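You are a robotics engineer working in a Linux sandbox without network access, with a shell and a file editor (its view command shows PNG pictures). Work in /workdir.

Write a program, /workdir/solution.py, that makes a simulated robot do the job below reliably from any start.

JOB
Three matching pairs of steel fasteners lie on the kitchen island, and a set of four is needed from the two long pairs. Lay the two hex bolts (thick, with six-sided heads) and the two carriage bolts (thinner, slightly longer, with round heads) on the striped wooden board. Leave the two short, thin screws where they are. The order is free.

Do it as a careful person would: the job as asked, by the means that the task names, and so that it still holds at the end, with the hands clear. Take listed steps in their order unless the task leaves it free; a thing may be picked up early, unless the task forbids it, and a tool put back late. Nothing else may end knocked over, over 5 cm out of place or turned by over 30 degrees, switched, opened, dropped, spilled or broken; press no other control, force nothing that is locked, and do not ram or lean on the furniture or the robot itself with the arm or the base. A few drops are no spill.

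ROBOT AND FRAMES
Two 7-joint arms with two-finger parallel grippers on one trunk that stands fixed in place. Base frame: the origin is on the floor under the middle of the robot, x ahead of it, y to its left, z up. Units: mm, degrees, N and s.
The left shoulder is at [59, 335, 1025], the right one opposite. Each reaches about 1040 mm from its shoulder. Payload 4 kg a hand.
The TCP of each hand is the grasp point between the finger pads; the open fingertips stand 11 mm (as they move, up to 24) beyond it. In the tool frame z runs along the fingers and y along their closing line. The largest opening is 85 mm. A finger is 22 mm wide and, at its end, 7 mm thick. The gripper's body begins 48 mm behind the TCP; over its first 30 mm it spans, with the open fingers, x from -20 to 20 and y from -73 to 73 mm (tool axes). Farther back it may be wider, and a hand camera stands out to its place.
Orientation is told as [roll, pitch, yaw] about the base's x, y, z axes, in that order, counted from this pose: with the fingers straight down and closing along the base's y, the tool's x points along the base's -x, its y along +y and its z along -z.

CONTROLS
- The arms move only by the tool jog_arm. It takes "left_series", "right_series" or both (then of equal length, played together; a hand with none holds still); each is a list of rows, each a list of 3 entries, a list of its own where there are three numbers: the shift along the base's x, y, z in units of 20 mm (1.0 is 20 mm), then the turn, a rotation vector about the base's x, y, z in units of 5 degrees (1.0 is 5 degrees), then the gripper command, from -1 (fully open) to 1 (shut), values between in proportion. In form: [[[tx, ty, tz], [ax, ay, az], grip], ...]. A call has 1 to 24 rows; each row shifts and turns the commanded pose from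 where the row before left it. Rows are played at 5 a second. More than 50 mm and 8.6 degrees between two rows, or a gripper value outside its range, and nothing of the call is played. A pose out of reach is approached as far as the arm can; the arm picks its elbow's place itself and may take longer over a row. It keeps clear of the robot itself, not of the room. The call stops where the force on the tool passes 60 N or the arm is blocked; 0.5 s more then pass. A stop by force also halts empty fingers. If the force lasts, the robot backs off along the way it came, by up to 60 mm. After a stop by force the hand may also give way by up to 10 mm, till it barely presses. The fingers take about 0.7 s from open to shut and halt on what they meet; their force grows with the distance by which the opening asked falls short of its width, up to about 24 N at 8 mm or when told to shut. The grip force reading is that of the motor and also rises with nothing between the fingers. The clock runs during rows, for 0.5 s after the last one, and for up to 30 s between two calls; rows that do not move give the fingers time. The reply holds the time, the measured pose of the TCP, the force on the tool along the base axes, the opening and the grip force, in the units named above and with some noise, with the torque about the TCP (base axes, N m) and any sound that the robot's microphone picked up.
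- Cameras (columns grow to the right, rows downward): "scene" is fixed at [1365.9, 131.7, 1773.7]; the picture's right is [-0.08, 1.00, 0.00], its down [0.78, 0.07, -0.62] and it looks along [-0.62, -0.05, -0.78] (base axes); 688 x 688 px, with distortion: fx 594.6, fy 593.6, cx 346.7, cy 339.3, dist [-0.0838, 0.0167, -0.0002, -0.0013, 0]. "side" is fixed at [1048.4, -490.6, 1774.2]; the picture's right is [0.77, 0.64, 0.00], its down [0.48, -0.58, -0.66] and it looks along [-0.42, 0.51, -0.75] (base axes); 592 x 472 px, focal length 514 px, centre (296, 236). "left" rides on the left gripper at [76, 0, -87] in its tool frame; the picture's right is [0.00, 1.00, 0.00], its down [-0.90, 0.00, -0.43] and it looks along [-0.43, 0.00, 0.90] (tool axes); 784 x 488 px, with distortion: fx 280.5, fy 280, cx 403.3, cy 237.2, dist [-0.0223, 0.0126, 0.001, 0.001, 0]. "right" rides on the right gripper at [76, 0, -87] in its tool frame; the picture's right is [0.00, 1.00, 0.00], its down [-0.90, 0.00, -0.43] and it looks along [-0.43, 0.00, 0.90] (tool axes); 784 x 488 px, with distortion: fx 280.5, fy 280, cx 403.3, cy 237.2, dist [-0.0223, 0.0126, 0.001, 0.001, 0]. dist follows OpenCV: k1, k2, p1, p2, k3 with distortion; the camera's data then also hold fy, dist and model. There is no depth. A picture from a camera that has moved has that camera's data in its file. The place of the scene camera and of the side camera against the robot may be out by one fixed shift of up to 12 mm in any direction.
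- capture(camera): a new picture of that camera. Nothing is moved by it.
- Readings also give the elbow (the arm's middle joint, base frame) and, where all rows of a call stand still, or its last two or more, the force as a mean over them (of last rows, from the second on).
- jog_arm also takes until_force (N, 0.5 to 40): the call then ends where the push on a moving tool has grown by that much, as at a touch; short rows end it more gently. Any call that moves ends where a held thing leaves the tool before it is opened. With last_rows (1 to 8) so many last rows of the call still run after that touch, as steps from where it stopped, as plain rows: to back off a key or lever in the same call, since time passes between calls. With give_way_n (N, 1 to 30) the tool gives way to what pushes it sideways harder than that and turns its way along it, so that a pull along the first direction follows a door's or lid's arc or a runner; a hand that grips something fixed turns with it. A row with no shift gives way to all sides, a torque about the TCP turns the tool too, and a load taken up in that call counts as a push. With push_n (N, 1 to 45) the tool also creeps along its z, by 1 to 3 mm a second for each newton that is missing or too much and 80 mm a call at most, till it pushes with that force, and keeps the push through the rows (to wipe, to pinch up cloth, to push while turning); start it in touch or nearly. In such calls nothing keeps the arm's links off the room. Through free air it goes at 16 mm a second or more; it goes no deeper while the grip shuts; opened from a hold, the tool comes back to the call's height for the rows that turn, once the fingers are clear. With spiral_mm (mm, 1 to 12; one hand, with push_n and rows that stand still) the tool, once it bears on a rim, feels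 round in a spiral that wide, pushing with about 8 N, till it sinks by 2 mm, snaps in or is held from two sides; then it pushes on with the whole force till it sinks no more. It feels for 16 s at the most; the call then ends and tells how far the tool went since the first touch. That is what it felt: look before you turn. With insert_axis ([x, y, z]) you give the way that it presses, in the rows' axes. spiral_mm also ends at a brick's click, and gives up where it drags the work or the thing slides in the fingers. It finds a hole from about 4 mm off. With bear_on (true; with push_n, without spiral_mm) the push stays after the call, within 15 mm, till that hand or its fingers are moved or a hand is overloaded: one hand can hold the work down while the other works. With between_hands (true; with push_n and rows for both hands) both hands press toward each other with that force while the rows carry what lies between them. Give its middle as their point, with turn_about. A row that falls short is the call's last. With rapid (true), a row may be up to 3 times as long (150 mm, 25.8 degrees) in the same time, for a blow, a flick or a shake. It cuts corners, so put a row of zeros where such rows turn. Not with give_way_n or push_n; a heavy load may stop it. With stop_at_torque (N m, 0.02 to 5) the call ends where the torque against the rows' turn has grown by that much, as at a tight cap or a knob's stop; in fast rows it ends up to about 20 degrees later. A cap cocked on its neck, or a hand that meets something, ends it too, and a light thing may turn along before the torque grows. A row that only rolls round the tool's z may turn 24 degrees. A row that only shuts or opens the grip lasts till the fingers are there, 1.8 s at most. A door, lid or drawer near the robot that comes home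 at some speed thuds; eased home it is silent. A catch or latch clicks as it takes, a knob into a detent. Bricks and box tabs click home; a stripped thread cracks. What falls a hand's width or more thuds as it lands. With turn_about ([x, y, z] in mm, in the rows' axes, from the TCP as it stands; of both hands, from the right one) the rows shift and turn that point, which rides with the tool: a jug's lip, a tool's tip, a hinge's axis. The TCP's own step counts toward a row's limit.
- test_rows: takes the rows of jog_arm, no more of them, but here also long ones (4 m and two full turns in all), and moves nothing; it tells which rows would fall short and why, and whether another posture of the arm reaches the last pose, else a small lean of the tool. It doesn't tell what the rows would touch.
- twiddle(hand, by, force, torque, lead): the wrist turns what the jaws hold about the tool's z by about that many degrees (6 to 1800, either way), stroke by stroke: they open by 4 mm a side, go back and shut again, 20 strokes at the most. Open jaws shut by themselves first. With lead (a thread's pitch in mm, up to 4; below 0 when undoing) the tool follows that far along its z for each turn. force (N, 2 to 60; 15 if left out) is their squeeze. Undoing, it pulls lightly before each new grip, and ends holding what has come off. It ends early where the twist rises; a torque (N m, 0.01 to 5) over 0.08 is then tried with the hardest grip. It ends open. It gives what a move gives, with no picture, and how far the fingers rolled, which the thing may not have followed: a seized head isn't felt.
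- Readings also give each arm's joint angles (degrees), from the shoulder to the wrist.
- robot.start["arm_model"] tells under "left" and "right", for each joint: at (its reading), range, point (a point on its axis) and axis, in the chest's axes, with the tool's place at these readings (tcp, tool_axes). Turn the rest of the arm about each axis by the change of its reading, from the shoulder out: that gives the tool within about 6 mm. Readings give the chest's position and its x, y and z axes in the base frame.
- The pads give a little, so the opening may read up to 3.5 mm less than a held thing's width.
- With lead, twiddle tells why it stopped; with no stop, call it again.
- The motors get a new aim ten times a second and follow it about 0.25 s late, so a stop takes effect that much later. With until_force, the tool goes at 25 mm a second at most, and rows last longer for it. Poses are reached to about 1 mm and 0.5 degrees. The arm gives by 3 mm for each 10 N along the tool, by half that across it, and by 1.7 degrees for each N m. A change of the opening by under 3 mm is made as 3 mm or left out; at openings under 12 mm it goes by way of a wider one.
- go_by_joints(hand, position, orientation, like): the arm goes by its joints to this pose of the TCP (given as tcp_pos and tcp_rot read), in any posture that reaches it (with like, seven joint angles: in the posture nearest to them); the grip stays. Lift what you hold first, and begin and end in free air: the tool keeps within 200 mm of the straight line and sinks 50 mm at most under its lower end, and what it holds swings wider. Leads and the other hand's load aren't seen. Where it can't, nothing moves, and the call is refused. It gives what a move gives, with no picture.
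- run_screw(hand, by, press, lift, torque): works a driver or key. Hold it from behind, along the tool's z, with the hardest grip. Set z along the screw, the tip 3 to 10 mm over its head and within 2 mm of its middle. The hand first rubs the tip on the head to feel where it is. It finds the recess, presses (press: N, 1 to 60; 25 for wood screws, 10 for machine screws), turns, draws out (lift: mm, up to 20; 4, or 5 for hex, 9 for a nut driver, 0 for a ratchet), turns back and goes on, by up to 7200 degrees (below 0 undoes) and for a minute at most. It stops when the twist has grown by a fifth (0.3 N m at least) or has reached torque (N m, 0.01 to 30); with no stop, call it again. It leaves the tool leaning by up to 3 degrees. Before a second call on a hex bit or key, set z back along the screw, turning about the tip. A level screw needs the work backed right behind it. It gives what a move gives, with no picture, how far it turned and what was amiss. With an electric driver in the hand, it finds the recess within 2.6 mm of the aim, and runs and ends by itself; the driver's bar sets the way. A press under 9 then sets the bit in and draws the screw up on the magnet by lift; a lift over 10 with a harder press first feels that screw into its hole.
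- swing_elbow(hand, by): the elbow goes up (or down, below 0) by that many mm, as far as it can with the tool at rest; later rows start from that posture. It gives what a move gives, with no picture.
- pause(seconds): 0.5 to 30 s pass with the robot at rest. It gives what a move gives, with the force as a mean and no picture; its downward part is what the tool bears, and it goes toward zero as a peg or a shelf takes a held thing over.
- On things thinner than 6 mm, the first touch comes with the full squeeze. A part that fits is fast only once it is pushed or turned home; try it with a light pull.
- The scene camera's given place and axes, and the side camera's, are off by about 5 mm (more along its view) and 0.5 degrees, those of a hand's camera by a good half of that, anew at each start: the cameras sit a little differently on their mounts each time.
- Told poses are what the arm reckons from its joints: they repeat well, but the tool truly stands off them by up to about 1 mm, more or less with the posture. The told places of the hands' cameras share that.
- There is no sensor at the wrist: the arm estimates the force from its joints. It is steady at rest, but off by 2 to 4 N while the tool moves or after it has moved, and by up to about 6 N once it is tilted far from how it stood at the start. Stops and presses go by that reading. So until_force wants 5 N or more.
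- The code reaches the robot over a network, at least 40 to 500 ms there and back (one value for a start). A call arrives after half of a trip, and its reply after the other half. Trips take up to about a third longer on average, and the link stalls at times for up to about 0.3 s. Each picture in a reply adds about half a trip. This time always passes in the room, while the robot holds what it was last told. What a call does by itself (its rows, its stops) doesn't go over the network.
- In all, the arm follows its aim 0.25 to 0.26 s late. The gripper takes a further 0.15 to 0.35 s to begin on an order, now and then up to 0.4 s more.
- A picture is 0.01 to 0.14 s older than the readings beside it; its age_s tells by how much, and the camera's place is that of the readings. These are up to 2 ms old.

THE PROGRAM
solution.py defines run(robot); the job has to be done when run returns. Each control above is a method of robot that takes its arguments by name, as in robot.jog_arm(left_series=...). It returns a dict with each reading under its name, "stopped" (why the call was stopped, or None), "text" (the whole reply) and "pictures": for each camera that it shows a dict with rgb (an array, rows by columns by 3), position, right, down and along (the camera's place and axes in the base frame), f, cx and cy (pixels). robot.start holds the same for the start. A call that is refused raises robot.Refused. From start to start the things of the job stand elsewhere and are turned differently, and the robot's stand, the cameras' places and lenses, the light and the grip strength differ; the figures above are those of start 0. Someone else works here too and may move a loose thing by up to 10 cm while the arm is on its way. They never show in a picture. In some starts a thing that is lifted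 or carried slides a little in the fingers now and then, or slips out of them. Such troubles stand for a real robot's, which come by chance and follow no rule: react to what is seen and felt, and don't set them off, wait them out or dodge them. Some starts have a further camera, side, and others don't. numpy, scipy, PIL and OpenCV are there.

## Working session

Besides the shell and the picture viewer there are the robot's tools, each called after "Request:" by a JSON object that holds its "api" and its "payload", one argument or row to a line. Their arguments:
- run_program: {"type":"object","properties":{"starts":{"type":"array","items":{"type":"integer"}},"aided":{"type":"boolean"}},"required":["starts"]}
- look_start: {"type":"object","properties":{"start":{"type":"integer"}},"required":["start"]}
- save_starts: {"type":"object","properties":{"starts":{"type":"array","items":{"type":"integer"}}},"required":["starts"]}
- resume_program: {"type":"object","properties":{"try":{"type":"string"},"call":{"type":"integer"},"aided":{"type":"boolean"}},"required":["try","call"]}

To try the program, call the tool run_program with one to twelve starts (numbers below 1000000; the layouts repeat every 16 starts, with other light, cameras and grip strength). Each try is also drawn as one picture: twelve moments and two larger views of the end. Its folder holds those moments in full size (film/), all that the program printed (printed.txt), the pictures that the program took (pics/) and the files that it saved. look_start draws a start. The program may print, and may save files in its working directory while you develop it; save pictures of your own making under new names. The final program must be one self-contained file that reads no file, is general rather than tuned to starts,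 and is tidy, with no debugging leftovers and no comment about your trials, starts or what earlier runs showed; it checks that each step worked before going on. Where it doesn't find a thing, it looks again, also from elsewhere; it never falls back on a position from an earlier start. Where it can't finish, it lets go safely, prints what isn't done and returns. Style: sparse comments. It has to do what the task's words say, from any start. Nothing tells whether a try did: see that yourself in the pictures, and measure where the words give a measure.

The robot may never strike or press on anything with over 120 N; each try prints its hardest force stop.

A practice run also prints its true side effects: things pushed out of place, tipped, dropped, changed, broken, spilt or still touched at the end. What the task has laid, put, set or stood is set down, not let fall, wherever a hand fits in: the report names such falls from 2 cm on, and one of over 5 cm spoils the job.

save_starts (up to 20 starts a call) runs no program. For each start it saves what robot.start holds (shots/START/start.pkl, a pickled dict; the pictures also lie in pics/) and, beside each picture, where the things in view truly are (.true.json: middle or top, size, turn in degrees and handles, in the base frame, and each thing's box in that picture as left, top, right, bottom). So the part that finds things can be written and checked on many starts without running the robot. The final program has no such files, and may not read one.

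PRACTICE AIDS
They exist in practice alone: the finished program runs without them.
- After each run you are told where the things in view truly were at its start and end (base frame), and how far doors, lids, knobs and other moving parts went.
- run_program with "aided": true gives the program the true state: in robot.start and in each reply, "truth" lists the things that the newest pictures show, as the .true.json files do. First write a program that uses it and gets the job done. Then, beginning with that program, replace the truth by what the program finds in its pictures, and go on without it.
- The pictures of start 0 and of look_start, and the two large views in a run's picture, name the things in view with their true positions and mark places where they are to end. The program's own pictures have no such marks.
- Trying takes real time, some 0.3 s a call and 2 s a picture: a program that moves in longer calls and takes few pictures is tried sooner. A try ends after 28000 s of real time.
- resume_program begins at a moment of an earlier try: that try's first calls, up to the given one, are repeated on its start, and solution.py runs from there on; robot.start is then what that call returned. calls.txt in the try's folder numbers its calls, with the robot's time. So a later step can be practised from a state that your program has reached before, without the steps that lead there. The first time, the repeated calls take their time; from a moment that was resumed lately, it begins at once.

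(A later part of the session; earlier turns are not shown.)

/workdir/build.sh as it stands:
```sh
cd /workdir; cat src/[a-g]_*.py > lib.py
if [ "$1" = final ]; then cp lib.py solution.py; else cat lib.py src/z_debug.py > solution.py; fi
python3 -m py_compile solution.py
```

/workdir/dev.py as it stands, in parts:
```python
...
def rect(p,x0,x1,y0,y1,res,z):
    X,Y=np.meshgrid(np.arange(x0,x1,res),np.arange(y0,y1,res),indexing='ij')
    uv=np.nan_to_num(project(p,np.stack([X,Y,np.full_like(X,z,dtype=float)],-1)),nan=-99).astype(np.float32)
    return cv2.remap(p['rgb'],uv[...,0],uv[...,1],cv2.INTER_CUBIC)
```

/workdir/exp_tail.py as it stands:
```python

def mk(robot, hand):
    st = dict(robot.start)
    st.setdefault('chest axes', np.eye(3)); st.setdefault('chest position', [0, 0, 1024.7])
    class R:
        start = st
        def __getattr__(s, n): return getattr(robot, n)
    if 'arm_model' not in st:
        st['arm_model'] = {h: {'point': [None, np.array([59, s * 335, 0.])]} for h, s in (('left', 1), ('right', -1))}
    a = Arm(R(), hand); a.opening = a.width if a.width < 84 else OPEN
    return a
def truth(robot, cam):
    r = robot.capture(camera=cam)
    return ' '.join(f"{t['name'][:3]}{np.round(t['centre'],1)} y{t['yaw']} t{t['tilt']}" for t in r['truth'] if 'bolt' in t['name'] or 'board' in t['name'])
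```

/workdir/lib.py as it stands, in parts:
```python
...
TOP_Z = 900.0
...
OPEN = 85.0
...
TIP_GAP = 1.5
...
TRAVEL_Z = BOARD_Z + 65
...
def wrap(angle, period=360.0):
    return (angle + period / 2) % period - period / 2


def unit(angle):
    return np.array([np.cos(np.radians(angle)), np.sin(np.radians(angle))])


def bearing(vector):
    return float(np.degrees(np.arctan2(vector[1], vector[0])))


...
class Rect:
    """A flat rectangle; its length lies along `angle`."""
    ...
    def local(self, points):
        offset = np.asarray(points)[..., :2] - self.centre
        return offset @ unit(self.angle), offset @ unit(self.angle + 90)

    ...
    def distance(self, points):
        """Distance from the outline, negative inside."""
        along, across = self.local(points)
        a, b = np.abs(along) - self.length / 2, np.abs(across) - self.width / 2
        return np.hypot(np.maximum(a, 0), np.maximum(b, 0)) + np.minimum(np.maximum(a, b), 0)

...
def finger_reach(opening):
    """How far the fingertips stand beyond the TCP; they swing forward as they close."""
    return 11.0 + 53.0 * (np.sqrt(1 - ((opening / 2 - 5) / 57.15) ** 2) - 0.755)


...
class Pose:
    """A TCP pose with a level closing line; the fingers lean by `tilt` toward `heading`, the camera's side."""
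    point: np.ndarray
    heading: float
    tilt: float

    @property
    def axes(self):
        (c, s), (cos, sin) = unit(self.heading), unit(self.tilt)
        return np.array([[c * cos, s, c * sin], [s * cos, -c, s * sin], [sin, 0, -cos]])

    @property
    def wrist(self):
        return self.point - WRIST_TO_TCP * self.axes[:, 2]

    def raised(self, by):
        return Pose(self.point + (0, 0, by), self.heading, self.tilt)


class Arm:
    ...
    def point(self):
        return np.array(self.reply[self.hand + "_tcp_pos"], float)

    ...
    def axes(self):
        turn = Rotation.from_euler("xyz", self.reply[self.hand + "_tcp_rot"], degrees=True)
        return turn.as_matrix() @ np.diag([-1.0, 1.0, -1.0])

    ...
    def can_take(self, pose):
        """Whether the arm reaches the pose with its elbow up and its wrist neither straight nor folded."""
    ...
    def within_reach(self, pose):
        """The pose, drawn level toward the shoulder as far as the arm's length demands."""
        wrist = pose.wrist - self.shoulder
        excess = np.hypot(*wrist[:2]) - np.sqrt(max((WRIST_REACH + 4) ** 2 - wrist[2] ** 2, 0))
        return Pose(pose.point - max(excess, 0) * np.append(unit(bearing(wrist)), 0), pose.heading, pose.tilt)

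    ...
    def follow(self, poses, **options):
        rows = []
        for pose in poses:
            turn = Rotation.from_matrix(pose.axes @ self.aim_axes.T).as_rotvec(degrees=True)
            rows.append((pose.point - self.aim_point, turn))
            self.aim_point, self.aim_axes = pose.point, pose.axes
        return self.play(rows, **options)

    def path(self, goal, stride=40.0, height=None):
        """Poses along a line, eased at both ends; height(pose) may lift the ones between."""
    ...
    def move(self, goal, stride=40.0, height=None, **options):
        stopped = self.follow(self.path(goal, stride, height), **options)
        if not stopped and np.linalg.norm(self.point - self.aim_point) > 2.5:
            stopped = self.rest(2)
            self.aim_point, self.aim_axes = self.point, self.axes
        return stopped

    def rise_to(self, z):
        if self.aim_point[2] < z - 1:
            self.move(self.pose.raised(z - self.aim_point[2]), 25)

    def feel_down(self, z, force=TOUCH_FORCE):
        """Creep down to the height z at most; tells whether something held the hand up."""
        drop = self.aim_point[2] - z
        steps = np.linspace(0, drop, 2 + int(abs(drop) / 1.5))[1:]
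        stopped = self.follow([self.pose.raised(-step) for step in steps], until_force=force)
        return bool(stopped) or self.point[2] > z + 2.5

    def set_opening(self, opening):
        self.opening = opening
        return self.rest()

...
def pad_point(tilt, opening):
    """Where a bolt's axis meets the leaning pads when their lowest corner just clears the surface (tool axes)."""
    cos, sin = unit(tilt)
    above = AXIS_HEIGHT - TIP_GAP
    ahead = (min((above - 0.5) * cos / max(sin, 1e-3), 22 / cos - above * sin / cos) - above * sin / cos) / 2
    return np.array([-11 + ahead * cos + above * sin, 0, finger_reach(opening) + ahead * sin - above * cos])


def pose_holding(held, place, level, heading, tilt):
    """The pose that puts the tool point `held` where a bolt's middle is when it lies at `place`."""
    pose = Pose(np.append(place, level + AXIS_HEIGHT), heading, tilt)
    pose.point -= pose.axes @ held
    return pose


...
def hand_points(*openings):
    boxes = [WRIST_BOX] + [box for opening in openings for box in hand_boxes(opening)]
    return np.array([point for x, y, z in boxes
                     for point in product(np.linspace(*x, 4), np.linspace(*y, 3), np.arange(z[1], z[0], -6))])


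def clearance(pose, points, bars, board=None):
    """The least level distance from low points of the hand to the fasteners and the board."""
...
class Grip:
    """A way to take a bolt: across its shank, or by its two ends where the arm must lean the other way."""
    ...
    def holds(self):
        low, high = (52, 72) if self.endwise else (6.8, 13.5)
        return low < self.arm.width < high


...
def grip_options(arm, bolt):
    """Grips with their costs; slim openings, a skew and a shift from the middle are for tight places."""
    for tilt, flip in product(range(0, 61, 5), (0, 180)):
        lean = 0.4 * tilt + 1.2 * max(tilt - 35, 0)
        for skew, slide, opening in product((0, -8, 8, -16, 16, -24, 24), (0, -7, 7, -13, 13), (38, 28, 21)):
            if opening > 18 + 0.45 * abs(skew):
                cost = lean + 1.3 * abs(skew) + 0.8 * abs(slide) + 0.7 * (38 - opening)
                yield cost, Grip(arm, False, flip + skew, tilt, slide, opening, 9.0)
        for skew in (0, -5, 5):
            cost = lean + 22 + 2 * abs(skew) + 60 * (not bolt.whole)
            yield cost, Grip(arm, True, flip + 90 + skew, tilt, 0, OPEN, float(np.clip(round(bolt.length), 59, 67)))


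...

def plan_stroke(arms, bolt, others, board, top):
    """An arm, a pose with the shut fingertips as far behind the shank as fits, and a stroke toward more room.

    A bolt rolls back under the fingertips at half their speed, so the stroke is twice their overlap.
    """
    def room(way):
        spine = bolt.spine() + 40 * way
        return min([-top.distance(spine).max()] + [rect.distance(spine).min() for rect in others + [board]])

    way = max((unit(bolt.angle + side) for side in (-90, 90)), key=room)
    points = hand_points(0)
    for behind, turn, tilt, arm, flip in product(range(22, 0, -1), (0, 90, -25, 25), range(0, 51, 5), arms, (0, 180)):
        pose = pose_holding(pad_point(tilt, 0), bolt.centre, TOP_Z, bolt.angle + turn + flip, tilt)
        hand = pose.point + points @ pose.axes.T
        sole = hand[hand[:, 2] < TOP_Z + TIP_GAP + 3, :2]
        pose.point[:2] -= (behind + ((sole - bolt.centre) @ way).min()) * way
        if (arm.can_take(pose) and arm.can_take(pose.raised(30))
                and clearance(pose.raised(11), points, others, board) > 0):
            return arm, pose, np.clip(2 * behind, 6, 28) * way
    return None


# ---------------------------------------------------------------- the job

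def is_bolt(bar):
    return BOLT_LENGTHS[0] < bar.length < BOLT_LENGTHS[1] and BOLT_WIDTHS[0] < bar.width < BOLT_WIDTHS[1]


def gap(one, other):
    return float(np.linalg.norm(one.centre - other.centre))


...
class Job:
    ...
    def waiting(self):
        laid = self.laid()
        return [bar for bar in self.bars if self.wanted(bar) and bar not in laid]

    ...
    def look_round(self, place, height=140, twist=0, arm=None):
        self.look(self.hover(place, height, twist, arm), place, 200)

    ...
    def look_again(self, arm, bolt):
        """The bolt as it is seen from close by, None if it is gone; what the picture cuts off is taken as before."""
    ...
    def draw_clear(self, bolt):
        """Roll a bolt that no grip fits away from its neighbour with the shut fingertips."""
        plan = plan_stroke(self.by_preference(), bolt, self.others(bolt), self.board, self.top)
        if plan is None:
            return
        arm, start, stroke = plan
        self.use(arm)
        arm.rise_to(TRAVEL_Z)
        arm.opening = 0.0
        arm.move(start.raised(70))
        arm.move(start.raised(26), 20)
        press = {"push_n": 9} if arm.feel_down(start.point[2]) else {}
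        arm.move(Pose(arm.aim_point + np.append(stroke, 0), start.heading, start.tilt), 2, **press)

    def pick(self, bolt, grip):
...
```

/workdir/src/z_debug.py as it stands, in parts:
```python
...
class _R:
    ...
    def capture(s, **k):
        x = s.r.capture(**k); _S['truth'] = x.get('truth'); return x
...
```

```bash
cd /workdir && grep -l -E " pick .*L64.*END turn90 t25.*False" runs/*/trace.txt; for r in 013_start11 013_start13 013_start14; do echo == $r; grep -B4 -E " pick .*False" runs/$r/trace.txt | grep -v -E "approach|^--| look " | cut -c1-170; done
```

```text
runs/008_start6/trace.txt
== 013_start11
 338.2 LAG [0.4 0.2 5.1] [-9.8, 63.7, -42.8, 38.0, 6.6, 68.5, 63.1]
 338.2 feel_down [943.6] -> True z 948.7 F [-0.1, -2.4, 6.3]
 340.6 set_opening [0.0] -> None w 18.8 z 952.0 F [0.9, -3.1, -0.7]
 340.6 pick [<790,-140 a79 L32 W11 s0 cut B> G(r across turn-8 t35 sl0 o38)] -> False 
 362.8 feel_down [943.6] -> True z 948.7 F [1.4, -3.2, 1.3]
 365.2 set_opening [0.0] -> None w 18.1 z 952.1 F [0.9, -3.0, -1.6]
 365.2 pick [<791,-140 a76 L31 W11 s0 cut B> G(r across turn0 t35 sl-7 o38)] -> False 
 385.2 feel_down [943.6] -> True z 949.0 F [1.5, -1.5, 2.0]
 387.6 set_opening [0.0] -> None w 18.1 z 951.5 F [2.0, -1.4, 0.1]
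 387.6 pick [<791,-141 a76 L30 W10 s0 cut B> G(r across turn0 t35 sl7 o38)] -> False 
 407.4 feel_down [942.6] -> True z 948.0 F [0.1, -1.6, 2.2]
 409.9 set_opening [0.0] -> None w 18.1 z 950.6 F [1.1, -1.7, -0.4]
 409.9 pick [<791,-139 a71 L28 W11 s0 cut B> G(r across turn0 t45 sl13 o38)] -> False 
== 013_start13
 117.7 view 9 h(800,299,907 a56 t90 d17.5) l [797. 296. 952.] [12.1, 60.0, 11.2, 28.6, 7.1, 81.0, -57.9]
 124.7 feel_down [909.1] -> True z 917.9 F [2.0, 4.6, 0.5]
 124.7 pick [<798,297 a-35 L61 W11 s1.6> G(l END turn85 t20 sl0 o85.0)] -> False 
 140.5 view 13 h(800,299,907 a56 t90 d17.5) l [798. 295. 951.] [12.5, 60.5, 12.7, 27.9, 5.8, 81.5, -58.0]
 147.3 feel_down [909.1] -> True z 917.2 F [1.9, 0.1, 1.8]
 147.3 pick [<799,297 a-36 L61 W11 s1.6> G(l END turn85 t20 sl0 o85.0)] -> False 
 226.5 feel_down [919.2] -> True z 924.6 F [0.1, -0.6, 1.4]
 229.7 set_opening [0.0] -> None w 18.3 z 928.2 F [0.6, 1.7, 1.8]
 229.7 pick [<920,436 a64 L60 W11 s1.2> G(l across turn-24 t40 sl-7 o38)] -> False 
 379.6 feel_down [906.0] -> True z 911.0 F [-0.5, 3.3, 1.1]
 383.1 set_opening [0.0] -> None w 66.0 z 918.8 F [-0.2, 3.2, 0.2]
 385.3 STOP stopped in row 6 (right hand): the held thing left the tool; the commanded pose is now the measured one [552.7 -47.4 956.7] 54.9
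 385.3 pick [<553,-47 a-40 L67 W9 s1.1> G(r END turn90 t0 sl0 o85.0)] -> False 
== 013_start14
 105.2 feel_down [906.0] -> True z 910.3 F [-0.1, 0.5, 1.2]
 108.4 set_opening [0.0] -> None w 58.1 z 920.0 F [-0.7, 1.0, 1.9]
 110.0 STOP stopped in row 6 (left hand): the held thing left the tool; the commanded pose is now the measured one [630.7 530.6 956.2] 46.5
 110.0 pick [<631,531 a54 L52 W12 s1.5> G(l END turn270 t0 sl0 o85.0)] -> False 
 130.5 feel_down [919.6] -> True z 924.4 F [-0.2, -0.2, 1.7]
 132.8 set_opening [0.0] -> None w 17.8 z 926.4 F [0.1, 0.4, -0.1]
 132.8 pick [<632,530 a60 L64 W15 s1.3> G(l across turn0 t5 sl-13 o21)] -> False 
 356.0 feel_down [941.4] -> True z 946.5 F [0.6, 0.4, 0.2]
 358.6 set_opening [0.0] -> None w 14.3 z 948.6 F [1.1, -0.8, -1.3]
 358.6 pick [<278,725 a-51 L39 W9 s0 cut B> G(l across turn180 t0 sl0 o38)] -> False 
```

```bash
cd /workdir && grep -B12 -A22 -E " pick .*END turn90 t25.*False" runs/008_start6/trace.txt | cut -c1-200
```

```text
  66.0 view 6 l [ 799.  294. 1040.] [4.5, 38.7, 4.6, 60.8, -5.5, 48.2, 4.1]
  66.0 look [l [878. 289.] 180] -> [<879,289 a-82 L66 W9 s0.74> <781,18 a-27 L71 W8 s0 cut B>] board <810,4 a92 L380 W250 s0.84>
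  66.0 plan [<879,289 a-82 L66 W9 s0.74>] -> G(l END turn90 t25 sl0 o85.0) 
  70.3 view 7 l [872. 289. 991.] [6.1, 62.9, 10.5, 16.8, -5.0, 76.0, -11.2]
  70.3 look [l [879. 289.]] -> [<879,288 a-80 L65 W9 s1.5>] board <810,4 a92 L380 W250 s0.84>
  72.7 view 8 l [878. 288. 949.] [6.8, 63.9, 10.8, 22.3, -4.6, 69.7, -12.9]
  72.7 look [l [879. 288.]] -> [<879,288 a-80 L64 W9 s1.6>] board <810,4 a92 L380 W250 s0.84>
  72.7 approach [<879,289 a-82 L66 W9 s0.74>] -> [<879,288 a-80 L64 W9 s1.6> G(l END turn90 t25 sl0 o85.0)] 
  79.3 LAG [ 0.2 -0.3  4. ] [7.5, 63.8, 10.8, 29.3, -4.3, 62.8, -13.0]
  79.3 feel_down [909.6] -> True z 913.6 F [-1.6, 0.7, 1.2]
  82.6 STOP stopped in row 1 (left hand): the held thing left the tool; the commanded pose is now the measured one [878.8 287.7 929.5] 5.9
  82.6 set_opening [0.0] -> stopped in row 1 (left hand): the held thing left the tool;  w 5.9 z 929.5 F [-0.9, 2.3, 0.4]
  82.6 pick [<879,288 a-80 L64 W9 s1.6> G(l END turn90 t25 sl0 o85.0)] -> False 
  84.2 feel_down [910.0] -> True z 929.5 F [-1.3, 1.3, 1.2]
  85.8 set_opening [85.0] -> None w 85.1 z 929.1 F [-0.6, 1.6, -0.9]
  88.8 view 9 l [ 796.  294. 1040.] [4.5, 38.4, 4.3, 61.2, -4.8, 48.2, 3.4]
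  88.8 look [l [875. 289.] 180] -> [<900,260 a-81 L66 W9 s1> <780,17 a-27 L70 W8 s0 cut B>] board <810,4 a92 L380 W250 s0.84>
  88.8 plan [<900,260 a-81 L66 W9 s1>] -> G(l END turn90 t30 sl0 o85.0) 
  93.2 view 10 l [895. 262. 992.] [9.0, 64.5, 11.9, 15.4, -3.4, 71.6, -15.3]
  93.2 look [l [900. 260.]] -> [<900,260 a-80 L66 W9 s1.2>] board <810,4 a92 L380 W250 s0.84>
  95.7 view 11 l [899. 261. 949.] [10.1, 64.0, 12.3, 24.7, -2.8, 62.8, -16.7]
  95.7 look [l [900. 260.]] -> [<900,260 a-80 L66 W9 s1.3>] board <810,4 a92 L380 W250 s0.84>
  95.7 approach [<900,260 a-81 L66 W9 s1>] -> [<900,260 a-80 L66 W9 s1.3> G(l END turn90 t30 sl0 o85.0)] 
 102.2 LAG [0.2 1.2 3.8] [10.9, 64.3, 12.6, 30.7, -2.5, 56.6, -17.8]
 102.2 feel_down [910.0] -> True z 913.8 F [-1.4, 2.4, 0.8]
 104.8 set_opening [0.0] -> None w 66.0 z 921.1 F [-1.2, 2.6, -3.0]
 106.4 pick [<900,260 a-80 L66 W9 s1.3> G(l END turn90 t30 sl0 o85.0)] -> True 
 109.4 carry [G(l END turn90 t30 sl0 o85.0) P([849.9  -7.5 945.7] h-23 t35)] -> True 
 109.4 view 12 l [850.  -6. 970.] [23.1, 60.6, 1.8, 30.8, -2.8, 53.7, 1.6]
 109.4 look [l [853.  -9.] 40] -> [] board <810,4 a92 L380 W250 s0.84>
 113.8 feel_down [938.7] -> True z 945.4 F [-2.3, 2.2, -1.0]
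 113.8 lay [G(l END turn90 t30 sl0 o85.0)] -> True 
 115.0 set_opening [85.0] -> None w 85.1 z 945.0 F [-1.4, 2.4, -1.8]
 117.7 view 13 l [ 780.   26. 1040.] [23.3, 40.7, 1.2, 61.6, -1.8, 37.5, 1.8]
 117.7 look [l [853.  -7.] 180] -> [<851,-11 a66 L66 W8 s0 B> <781,17 a-24 L68 W8 s0 B>] board <810,4 a92 L380 W250 s0.84>
```

```bash
cd /workdir && python3 - <<'E'
def sub(fn, old, new):
    s = open(fn).read(); assert s.count(old) == 1, (fn, old, s.count(old)); open(fn, 'w').write(s.replace(old, new))
sub('src/f_plan.py', '''        for skew in (0, -5, 5):
            cost = lean + 22 + 2 * abs(skew) + 60 * (not bolt.whole)
            yield cost, Grip(arm, True, flip + 90 + skew, tilt, 0, OPEN, float(np.clip(round(bolt.length), 59, 67)))
''', '''        length = float(np.clip(round(bolt.length), 59, 67))
        yield lean + 22 + 60 * (not bolt.whole), Grip(arm, True, flip + 90, tilt, 0, OPEN, length)
''')
s = open('src/f_plan.py').read()
s = s[:s.index('def plan_stroke')] + '''def plan_stroke(arms, bolt, others, board, top):
    """An arm, a pose with the shut fingertips on the shank, and a stroke that brings the bolt into the open.

    Stroked sideways, a bolt rolls out from under the fingertips after twice the length that they reach
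    behind it. Where they hardly get behind it, it is drawn lengthwise past its neighbour instead.
    """
    def room(shift):
        spine = bolt.spine() + shift
        return min([-top.distance(spine).max() - 10] + [rect.distance(spine).min() for rect in others + [board]])

    way = max((unit(bolt.angle + side) for side in (-90, 90)), key=lambda way: room(40 * way))
    neighbour = min(others + [board], key=lambda rect: rect.distance(bolt.centre))
    lengthwise = unit(bolt.angle + wrap(neighbour.angle - bolt.angle, 90))
    slides = [length * lengthwise for length in sorted(range(-300, 301, 10), key=abs)
              if neighbour.distance(bolt.centre + length * lengthwise) > 26
              and all(room(part * length * lengthwise) > min(room(0) - 1, 12) for part in np.linspace(0, 1, 12))]
    points = hand_points(0)
    for behind, turn, tilt, arm, flip in product(range(22, -4, -1), (0, 90, -25, 25), range(0, 51, 5), arms, (0, 180)):
        pose = pose_holding(pad_point(tilt, 0), bolt.centre, TOP_Z, bolt.angle + turn + flip, tilt)
        hand = pose.point + points @ pose.axes.T
        sole = hand[hand[:, 2] < TOP_Z + TIP_GAP + 3, :2]
        pose = pose.moved(-(behind + ((sole - bolt.centre) @ way).min()) * way)
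        if (arm.can_take(pose) and arm.can_take(pose.raised(30))
                and clearance(pose.raised(11), points, others, board) > 0):
            for stroke in slides * (behind < 6) + [np.clip(2 * behind, 6, 28) * way]:
                if arm.can_take(pose.moved(stroke)):
                    return arm, pose, stroke
    return None


'''
open('src/f_plan.py', 'w').write(s)
sub('src/e_arm.py', '''        return Pose(self.point + (0, 0, by), self.heading, self.tilt)
''', '''        return replace(self, point=self.point + (0, 0, by))

    def moved(self, shift):
        return replace(self, point=self.point + (*shift, 0))
''')
sub('src/e_arm.py', "return Pose(pose.point - max(excess, 0) * np.append(unit(bearing(wrist)), 0), pose.heading, pose.tilt)", "return pose.moved(-max(excess, 0) * unit(bearing(wrist)))")
sub('src/g_job.py', '''        press = {"push_n": 9} if arm.feel_down(start.point[2]) else {}
        arm.move(Pose(arm.aim_point + np.append(stroke, 0), start.heading, start.tilt), 2, **press)
''', '''        if arm.feel_down(start.point[2]):
            arm.follow([arm.pose.raised(-3.5)])
        arm.follow(arm.path(arm.pose.moved(stroke), 4))
''')
E
sh build.sh final; grep -E "^[0-9]+ 6[56]\.[0-9] s" runs/008_start6/calls.txt
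cat lib.py exp_tail.py - > solution.py <<'E'
import __main__
def run(robot):
    job = Job(robot); arm = job.arms[0]; job.active = arm
    job.board = Rect(np.array([810., 3]), 92, 380, 250, 0.9); job.top = Rect(np.array([740., 0]), 90, 1100, 480)
    home = Rect(np.array([835., 300]), -85, 66, 9); place = np.array([879., 289]); out = []
    for tilt, gap_, offs in ((25, 0, (0, 2, 4, -3, -6)), (25, -1.3, (2, 4, 6, 8, -4, -6, -8)), (40, 0, (0, 3, -3, -6)), (40, -1.3, (3, 5, -4, -6))):
        for off in offs:
            job.look_round(place, arm=arm); bolt = min(job.waiting(), key=lambda b: np.linalg.norm(b.centre - place))
            bolt.angle = -85 + wrap(bolt.angle + 85, 180)
            grip = Grip(arm, True, 90, tilt, 0, OPEN, 66.0)
            arm.move(grip.pose(bolt).raised(28)); bolt = job.look_again(arm, bolt)
            t = [t for t in robot.capture(camera='left')['truth'] if 'bolt' in t['name'] and bolt.distance(np.array(t['centre'])) < 5][0]
            err = np.round(bolt.local(np.array(t['centre'])), 1)
            goal = grip.pose(bolt).moved(-off * unit(bolt.angle + 90))
            swing = (finger_reach(66) - finger_reach(85)) * unit(tilt)[0]; touch_z = goal.point[2] - swing - TIP_GAP
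            arm.move(goal.raised(touch_z + 8 - goal.point[2]), 8); arm.feel_down(touch_z - 5); dz = arm.point[2] - touch_z
            goal = goal.raised(dz + gap_); arm.move(goal); arm.set_opening(0.0); w = arm.width
            ok = grip.holds() and not arm.move(goal.raised(15), 10) and grip.holds()
            print(tilt, gap_, 'off', off, 'true-meas', err, 'ang', round(wrap(t['yaw'] + 90 - bolt.angle, 180), 1), 'dz %.1f' % dz, 'w', w, ok)
            place = bolt.centre
            if ok:
                arm.move(grip.pose(home).raised(10), 15); arm.feel_down(grip.pose(home).point[2] - 7); place = home.centre
            job.bars = []
            arm.set_opening(OPEN); arm.rise_to(TRAVEL_Z)
E
```

```text
27 66.0 s jog_arm
28 66.1 s capture
```

Request:
{"api": "resume_program", "payload": {
  "try": "008_start6",
  "call": 28,
  "aided": true
}}

```text
start 6: the program ran to its end; ended at 381 s after 243 calls; force stops 0; side effects: none; picture: runs/015_start6/film.png
truly, at the start (base frame, mm): hex bolt middle [700.0, -511.0, 909.0], turned 1.0 degrees; striped board middle [810.0, 2.0, 912.0], turned 2.0 degrees; hex bolt middle [629.0, -322.0, 909.0], turned -34.0 degrees; carriage bolt middle [630.0, 92.0, 907.0], turned 42.0 degrees; carriage bolt middle [879.0, 290.0, 907.0], turned -171.0 degrees; machine screw middle [600.0, 0.0, 905.0], turned 0.0 degrees; machine screw middle [601.0, -150.0, 905.0], turned 40.0 degrees
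truly, at the end (base frame, mm): hex bolt middle [700.0, -511.0, 909.0], turned 1.0 degrees; striped board middle [810.0, 2.0, 912.0], turned 2.0 degrees; hex bolt middle [629.0, -322.0, 909.0], turned -34.0 degrees; carriage bolt middle [783.0, 17.0, 931.0], turned 66.0 degrees; carriage bolt middle [882.0, 239.0, 907.0], turned -171.0 degrees; island right drawer middle [825.0, 181.0, 767.0], slid to -0.0 (shut 0.0, open 280.0); machine screw middle [600.0, 0.0, 905.0], turned 0.0 degrees; machine screw middle [601.0, -150.0, 905.0], turned 40.0 degrees
truly, parts that move: island right drawer slides from 0 (shut) to 280 (open) mm: 0 at the start, 0 to 0 on the way, -0 at the end; island left drawer slides from 0 (shut) to 280 (open) mm: 0 at the start, 0 to 0 on the way, 0 at the end
25 0 off 0 true-meas [-2.   0.1] ang -1.0 dz -1.5 w 66.0 True
25 0 off 2 true-meas [-2.1 -0.1] ang -0.5 dz -1.2 w 6.4 False
25 0 off 4 true-meas [-1.7 -0. ] ang 0.0 dz -1.2 w 5.9 False
25 0 off -3 true-meas [-0.8 -0.9] ang -0.5 dz 21.2 w 0.0 False
25 0 off -6 true-meas [-0.6 -0.7] ang -0.5 dz 20.6 w 0.0 False
25 -1.3 off 2 true-meas [-1.2 -0.6] ang -0.5 dz 21.2 w 0.0 False
25 -1.3 off 4 true-meas [-0.8 -0.8] ang -0.5 dz 21.4 w 0.0 False
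25 -1.3 off 6 true-meas [-0.9 -0.7] ang -0.5 dz 21.9 w 0.0 False
25 -1.3 off 8 true-meas [-0.3 -0.8] ang -0.5 dz 22.0 w 0.0 False
25 -1.3 off -4 true-meas [-1.  -0.8] ang -0.5 dz 20.4 w 0.0 False
25 -1.3 off -6 true-meas [-0.9 -0.6] ang -0.5 dz 20.1 w 0.0 False
25 -1.3 off -8 true-meas [-0.7 -0.2] ang -0.5 dz 20.4 w 0.0 False
40 0 off 0 true-meas [-1.7  0.9] ang 0.0 dz 21.2 w 0.0 False
40 0 off 3 true-meas [-1.7  1. ] ang 0.5 dz 21.4 w 0.0 False
40 0 off -3 true-meas [-1.6  0.7] ang 0.0 dz 20.3 w 0.0 False
40 0 off -6 true-meas [-1.6  0.9] ang 0.5 dz 20.6 w 0.0 False
40 -1.3 off 3 true-meas [-1.3  0.7] ang 0.5 dz 21.3 w 0.0 False
40 -1.3 off 5 true-meas [-1.6  0.7] ang 0.0 dz 21.8 w 0.0 False
40 -1.3 off -4 true-meas [-1.8  0.6] ang 0.5 dz 20.6 w 0.0 False
40 -1.3 off -6 true-meas [-1.6  0.9] ang 0.0 dz 21.0 w 0.0 False
```

```bash
cd /workdir && cat > exp2.py <<'E'
def run(robot):
    job = Job(robot); arm = job.arms[0]; job.active = arm
    job.board = Rect(np.array([810., 3]), 92, 380, 250, 0.9); job.top = Rect(np.array([740., 0]), 90, 1100, 480)
    home = Rect(np.array([815., 340]), -88, 66, 9); S = dict(place=np.array([879., 289]))
    def trial(tilt, gap_, off, quiet=False):
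        place = S['place']
        job.look_round(place, arm=arm); bolt = min(job.waiting(), key=lambda b: np.linalg.norm(b.centre - place))
        bolt.angle = -85 + wrap(bolt.angle + 85, 180)
        grip = Grip(arm, True, 90, tilt, 0, OPEN, 66.0)
        arm.move(grip.pose(bolt).raised(28)); bolt = job.look_again(arm, bolt)
        goal = grip.pose(bolt).moved(-off * unit(bolt.angle + 90))
        swing = (finger_reach(66) - finger_reach(85)) * unit(tilt)[0]; touch_z = goal.point[2] - swing - TIP_GAP
        arm.move(goal.raised(touch_z + 8 - goal.point[2]), 8); arm.feel_down(touch_z - 5); dz = arm.point[2] - touch_z
        goal = goal.raised(dz + gap_); arm.move(goal); arm.set_opening(0.0); w = arm.width; F = arm.reply['left_contact_force']; lag = arm.point[2] - goal.point[2]
        ok = grip.holds() and not arm.move(goal.raised(15), 10) and grip.holds()
        if not quiet or not ok: print('reset' * quiet, tilt, gap_, 'off', off, 'dz %.1f' % dz, 'lag %.1f' % lag, 'w', w, ok)
        S['place'] = bolt.centre
        if ok:
            arm.move(grip.pose(home).raised(10), 15); arm.feel_down(grip.pose(home).point[2] - 7); S['place'] = home.centre
        job.bars = []
        arm.set_opening(OPEN); arm.rise_to(TRAVEL_Z)
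        return ok
    for tilt, gap_, offs in PLAN:
        for off in offs:
            if not trial(tilt, gap_, off):
                if not any(trial(30, -1.3, -2, True) for _ in range(2)): return
                break
E
cat lib.py exp_tail.py exp2.py - > solution.py <<'E'
PLAN = ((25, -1.3, (-2, -4, -6, -8)), (25, -1.3, (0, 2, 4, 6)), (25, -2.6, (2, 4, 6)), (40, -1.3, (0, 2, 4)), (40, -1.3, (-2, -4, -6, -8)))
E
```

```text
(no output)
```

Request:
{"api": "resume_program", "payload": {
  "try": "008_start6",
  "call": 28,
  "aided": true
}}

```text
start 6: the program ran to its end; ended at 388 s after 207 calls; force stops 0; side effects: none; picture: runs/016_start6/film.png
truly, at the start (base frame, mm): hex bolt middle [700.0, -511.0, 909.0], turned 1.0 degrees; striped board middle [810.0, 2.0, 912.0], turned 2.0 degrees; hex bolt middle [629.0, -322.0, 909.0], turned -34.0 degrees; carriage bolt middle [630.0, 92.0, 907.0], turned 42.0 degrees; carriage bolt middle [879.0, 290.0, 907.0], turned -171.0 degrees; machine screw middle [600.0, 0.0, 905.0], turned 0.0 degrees; machine screw middle [601.0, -150.0, 905.0], turned 40.0 degrees
truly, at the end (base frame, mm): hex bolt middle [700.0, -511.0, 909.0], turned 1.0 degrees; striped board middle [810.0, 2.0, 912.0], turned 2.0 degrees; hex bolt middle [629.0, -322.0, 909.0], turned -34.0 degrees; carriage bolt middle [782.0, 17.0, 931.0], turned 66.0 degrees; carriage bolt middle [814.0, 340.0, 907.0], turned -178.0 degrees; island right drawer middle [825.0, 181.0, 767.0], slid to 0.0 (shut 0.0, open 280.0); machine screw middle [600.0, 0.0, 905.0], turned 0.0 degrees; machine screw middle [601.0, -150.0, 905.0], turned 40.0 degrees
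truly, parts that move: island right drawer slides from 0 (shut) to 280 (open) mm: 0 at the start, 0 to 0 on the way, 0 at the end
 25 -1.3 off -2 dz -1.3 lag 2.1 w 66.0 True
 25 -1.3 off -4 dz -1.2 lag 0.7 w 66.0 True
 25 -1.3 off -6 dz -1.2 lag 6.3 w 5.9 False
 25 -1.3 off 0 dz -1.2 lag 1.1 w 66.0 True
 25 -1.3 off 2 dz -1.2 lag 6.4 w 5.9 False
 25 -2.6 off 2 dz -1.2 lag 1.8 w 66.0 True
 25 -2.6 off 4 dz -1.4 lag 8.9 w 6.4 False
 40 -1.3 off 0 dz -1.1 lag 0.9 w 66.0 True
 40 -1.3 off 2 dz -1.0 lag 5.1 w 5.9 False
 40 -1.3 off -2 dz -1.3 lag 0.5 w 66.0 True
 40 -1.3 off -4 dz -1.0 lag 0.2 w 66.0 True
 40 -1.3 off -6 dz -1.2 lag 5.3 w 5.9 False
```

```bash
cd /workdir && python3 - <<'E'
def sub(fn, old, new):
    s = open(fn).read(); assert s.count(old) == 1, (fn, old, s.count(old)); open(fn, 'w').write(s.replace(old, new))
sub('src/f_plan.py', '''    @property
    def held(self):
        """The bolt's middle in the tool frame."""
        cos, sin = unit(self.tilt)
        return pad_point(self.tilt, self.width) - self.slide * np.array([cos, 0, sin])
''', '''    @property
    def tip_gap(self):
        """The fingertips' height over the surface; to get hold of a thin end they must brush it."""
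        return -1.0 if self.endwise else TIP_GAP

    @property
    def held(self):
        """The bolt's middle in the tool frame."""
        return pad_point(self.tilt, self.width) - (self.slide, 0, self.tip_gap - TIP_GAP) @ Pose(0, 0, self.tilt).axes
''')
sub('src/f_plan.py', "Grip(arm, True, flip + 90, tilt, 0, OPEN, length)", "Grip(arm, True, flip + 90, tilt, 2, OPEN, length)")
sub('src/g_job.py', "touch_z = goal.point[2] - swing - TIP_GAP", "touch_z = goal.point[2] - swing - grip.tip_gap")
s = open('exp2.py').read()
s = s.replace("Grip(arm, True, 90, tilt, 0, OPEN, 66.0)", "Grip(arm, True, 90, tilt, 2, OPEN, 66.0)").replace("swing - TIP_GAP", "swing - grip.tip_gap").replace("trial(30, -1.3, -2, True)", "trial(30, 0, 0, True)").replace("np.array([815., 340])", "np.array([745., 350])")
open('exp2.py', 'w').write(s)
E
sh build.sh final; python3 - <<'E'
import sys; sys.path.insert(0,'/workdir')
from lib import *
for t in (0,25,40):
    g=Grip(None,True,90,t,2,85,66.); p=g.pose(Rect(np.zeros(2),-90,66,8)); c=p.point+p.axes@np.array([-11,0,finger_reach(66)]); print(t,np.round(c,1))
    g=Grip(None,False,0,t,7,38,9.); p=g.pose(Rect(np.zeros(2),0,66,8)); c=p.point+p.axes@np.array([-11,0,finger_reach(9)]); print(t,np.round(c,1), np.round(g.held-(pad_point(t,9)-7*np.array([unit(t)[0],0,unit(t)[1]])),3))
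E
cat lib.py exp_tail.py exp2.py - > solution.py <<'E'
PLAN = ((25, 0, (-2, -3.5)), (25, 0, (2, 3.5, 5)), (40, 0, (2, 3.5)), (40, 0, (-2, -3.5)), (55, 0, (0, 2, 3.5)), (55, 0, (-2, -3.5)), (10, 0, (0, 4, 7)), (10, 0, (-4, -7)), (15, 0, (0, 3, 5)), (15, 0, (-3, -5)))
E
```

```text
0 [ -9.   0. 899.]
0 [ -4.    0.  901.5] [0. 0. 0.]
25 [ -1.7   0.  899. ]
25 [  3.3   0.  901.5] [0. 0. 0.]
40 [  1.4   0.  899. ]
40 [  6.4   0.  901.5] [0. 0. 0.]
```

Request:
{"api": "resume_program", "payload": {
  "try": "008_start6",
  "call": 28,
  "aided": true
}}

```text
start 6: the program ran to its end; ended at 583 s after 332 calls; force stops 0; side effects: none; picture: runs/017_start6/film.png
truly, at the start (base frame, mm): hex bolt middle [700.0, -511.0, 909.0], turned 1.0 degrees; striped board middle [810.0, 2.0, 912.0], turned 2.0 degrees; hex bolt middle [629.0, -322.0, 909.0], turned -34.0 degrees; carriage bolt middle [630.0, 92.0, 907.0], turned 42.0 degrees; carriage bolt middle [879.0, 290.0, 907.0], turned -171.0 degrees; machine screw middle [600.0, 0.0, 905.0], turned 0.0 degrees; machine screw middle [601.0, -150.0, 905.0], turned 40.0 degrees
truly, at the end (base frame, mm): hex bolt middle [700.0, -511.0, 909.0], turned 1.0 degrees; striped board middle [810.0, 2.0, 912.0], turned 2.0 degrees; hex bolt middle [629.0, -322.0, 909.0], turned -34.0 degrees; carriage bolt middle [782.0, 17.0, 931.0], turned 66.0 degrees; carriage bolt middle [740.0, 350.0, 907.0], turned -179.0 degrees; island right drawer middle [825.0, 181.0, 767.0], slid to 0.0 (shut 0.0, open 280.0); machine screw middle [600.0, 0.0, 905.0], turned 0.0 degrees; machine screw middle [601.0, -150.0, 905.0], turned 40.0 degrees
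truly, parts that move: island right drawer slides from 0 (shut) to 280 (open) mm: 0 at the start, 0 to 0 on the way, 0 at the end
 25 0 off -2 dz -1.2 lag 1.8 w 66.0 True
 25 0 off -3.5 dz -1.2 lag 1.7 w 66.0 True
 25 0 off 2 dz -1.2 lag 1.7 w 66.0 True
 25 0 off 3.5 dz -1.4 lag 1.8 w 66.0 True
 25 0 off 5 dz -1.2 lag 9.0 w 5.9 False
 40 0 off 2 dz -1.1 lag 1.6 w 66.0 True
 40 0 off 3.5 dz -1.1 lag 1.5 w 66.0 True
 40 0 off -2 dz -1.3 lag 1.9 w 66.0 True
 40 0 off -3.5 dz -1.0 lag 6.3 w 5.9 False
 55 0 off 0 dz -1.0 lag 1.3 w 66.0 True
 55 0 off 2 dz -1.0 lag 1.2 w 66.0 True
 55 0 off 3.5 dz -1.0 lag 1.3 w 66.0 True
 55 0 off -2 dz -1.0 lag 1.5 w 66.0 True
 55 0 off -3.5 dz -0.9 lag 1.4 w 66.0 True
 10 0 off 0 dz -1.2 lag 1.9 w 66.4 True
 10 0 off 4 dz -1.1 lag 1.9 w 66.0 True
 10 0 off 7 dz -1.0 lag 1.5 w 66.0 True
 10 0 off -4 dz -0.9 lag 1.5 w 66.0 True
 10 0 off -7 dz -1.0 lag 1.7 w 66.0 True
 15 0 off 0 dz -1.2 lag 1.7 w 66.0 True
 15 0 off 3 dz -1.1 lag 1.5 w 66.0 True
 15 0 off 5 dz -1.1 lag 1.5 w 66.0 True
 15 0 off -3 dz -1.2 lag 2.0 w 66.0 True
 15 0 off -5 dz -1.3 lag 1.9 w 66.0 True
```

```bash
cd /workdir && sh build.sh && echo 'DROPS=[(8,0,27),(9,0,27),(7,0,27)]' >> solution.py
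```

```text
(no output)
```

Request:
{"api": "run_program", "payload": {
  "starts": [0,5,10,15,8],
  "aided": true
}}

```text
start 0: the program ran to its end; ended at 376 s after 204 calls; force stops 0; side effects: none; picture: runs/018_start0/film.png
truly, at the start (base frame, mm): hex bolt middle [658.0, -320.0, 909.0], turned 94.0 degrees; striped board middle [941.0, 0.0, 912.0], turned 2.0 degrees; hex bolt middle [773.0, -266.0, 909.0], turned -132.0 degrees; carriage bolt middle [739.0, 431.0, 907.0], turned -103.0 degrees; carriage bolt middle [890.0, 251.0, 907.0], turned 91.0 degrees; machine screw middle [732.0, -152.0, 905.0], turned 40.0 degrees; machine screw middle [731.0, -2.0, 905.0], turned 0.0 degrees
truly, at the end (base frame, mm): hex bolt middle [903.0, -114.0, 933.0], turned 104.0 degrees; striped board middle [940.0, -1.0, 912.0], turned 2.0 degrees; hex bolt middle [869.0, 24.0, 933.0], turned -67.0 degrees; carriage bolt middle [904.0, -32.0, 930.0], turned -113.0 degrees; carriage bolt middle [896.0, 82.0, 930.0], turned -16.0 degrees
truly, parts that move: island right drawer slides from 0 (shut) to 280 (open) mm: 0 at the start, 0 to 0 on the way, 0 at the end; island left drawer slides from 0 (shut) to 280 (open) mm: 0 at the start, 0 to 0 on the way, 0 at the end
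Done: the four long bolts lie on the board.

start 5: the program ran to its end; ended at 347 s after 191 calls; force stops 0; side effects: none; picture: runs/018_start5/film.png
truly, at the start (base frame, mm): hex bolt middle [513.0, -265.0, 909.0], turned 168.0 degrees; striped board middle [777.0, 30.0, 912.0], turned -90.0 degrees; hex bolt middle [746.0, -395.0, 909.0], turned 106.0 degrees; carriage bolt middle [780.0, 225.0, 907.0], turned 147.0 degrees; carriage bolt middle [727.0, 374.0, 907.0], turned -63.0 degrees; machine screw middle [557.0, -202.0, 905.0], turned 40.0 degrees; machine screw middle [556.0, -52.0, 905.0], turned 0.0 degrees
truly, at the end (base frame, mm): hex bolt middle [681.0, -10.0, 933.0], turned 117.0 degrees; striped board middle [777.0, 30.0, 912.0], turned -90.0 degrees; hex bolt middle [777.0, 30.0, 929.0], turned -151.0 degrees; carriage bolt middle [678.0, 74.0, 931.0], turned 67.0 degrees; carriage bolt middle [861.0, -14.0, 931.0], turned -69.0 degrees; machine screw middle [557.0, -202.0, 905.0], turned 40.0 degrees
truly, parts that move: island right drawer slides from 0 (shut) to 280 (open) mm: 0 at the start, 0 to 0 on the way, 0 at the end; island left drawer slides from 0 (shut) to 280 (open) mm: 0 at the start, 0 to 0 on the way, 0 at the end
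Done: the four long bolts lie on the board.

start 10: the program ran to its end; ended at 256 s after 151 calls; force stops 0; side effects: none; picture: runs/018_start10/film.png
truly, at the start (base frame, mm): hex bolt middle [749.0, -443.0, 909.0], turned -139.0 degrees; striped board middle [810.0, 65.0, 912.0], turned 2.0 degrees; hex bolt middle [847.0, -398.0, 909.0], turned 135.0 degrees; carriage bolt middle [867.0, 477.0, 907.0], turned 173.0 degrees; carriage bolt middle [909.0, 347.0, 907.0], turned -5.0 degrees; machine screw middle [600.0, 63.0, 905.0], turned 0.0 degrees; machine screw middle [601.0, -87.0, 905.0], turned 40.0 degrees
truly, at the end (base frame, mm): hex bolt middle [774.0, -23.0, 931.0], turned -156.0 degrees; striped board middle [810.0, 65.0, 912.0], turned 2.0 degrees; hex bolt middle [859.0, -31.0, 933.0], turned 111.0 degrees; carriage bolt middle [793.0, 148.0, 930.0], turned 75.0 degrees; carriage bolt middle [770.0, 63.0, 931.0], turned -111.0 degrees
truly, parts that move: island right drawer slides from 0 (shut) to 280 (open) mm: 0 at the start, 0 to 0 on the way, 0 at the end; island left drawer slides from 0 (shut) to 280 (open) mm: 0 at the start, 0 to 0 on the way, 0 at the end
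Done: the four long bolts lie on the board.

start 15: the program ran to its end; ended at 327 s after 183 calls; force stops 0; side effects: none; picture: runs/018_start15/film.png
truly, at the start (base frame, mm): hex bolt middle [845.0, -388.0, 909.0], turned -179.0 degrees; striped board middle [801.0, 50.0, 912.0], turned 2.0 degrees; hex bolt middle [920.0, -256.0, 909.0], turned 24.0 degrees; carriage bolt middle [704.0, 373.0, 907.0], turned 3.0 degrees; carriage bolt middle [794.0, 388.0, 907.0], turned -140.0 degrees; machine screw middle [591.0, 48.0, 905.0], turned 0.0 degrees
truly, at the end (base frame, mm): hex bolt middle [831.0, -4.0, 933.0], turned -159.0 degrees; striped board middle [801.0, 50.0, 912.0], turned 2.0 degrees; hex bolt middle [762.0, -52.0, 931.0], turned -158.0 degrees; carriage bolt middle [769.0, 63.0, 931.0], turned 156.0 degrees; carriage bolt middle [753.0, 147.0, 931.0], turned -105.0 degrees
Done: the four long bolts lie on the board.

start 8: the program ran to its end; ended at 287 s after 169 calls; force stops 0; side effects: none; picture: runs/018_start8/film.png
truly, at the start (base frame, mm): hex bolt middle [640.0, -374.0, 909.0], turned 27.0 degrees; striped board middle [824.0, -51.0, 912.0], turned 95.0 degrees; hex bolt middle [633.0, -238.0, 909.0], turned 161.0 degrees; carriage bolt middle [559.0, 281.0, 907.0], turned -141.0 degrees; carriage bolt middle [883.0, 258.0, 907.0], turned 10.0 degrees; machine screw middle [591.0, -2.0, 905.0], turned 0.0 degrees; machine screw middle [592.0, -152.0, 905.0], turned 40.0 degrees
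truly, at the end (base frame, mm): hex bolt middle [779.0, -97.0, 933.0], turned 21.0 degrees; striped board middle [824.0, -51.0, 912.0], turned 95.0 degrees; hex bolt middle [695.0, -171.0, 933.0], turned 96.0 degrees; carriage bolt middle [715.0, -19.0, 931.0], turned -119.0 degrees; carriage bolt middle [798.0, -10.0, 931.0], turned -114.0 degrees; machine screw middle [592.0, -152.0, 905.0], turned 40.0 degrees
truly, parts that move: island left drawer slides from 0 (shut) to 280 (open) mm: 0 at the start, 0 to 0 on the way, 0 at the end; island right drawer slides from 0 (shut) to 280 (open) mm: 0 at the start, 0 to 0 on the way, 0 at the end
Done: the four long bolts lie on the board.
```

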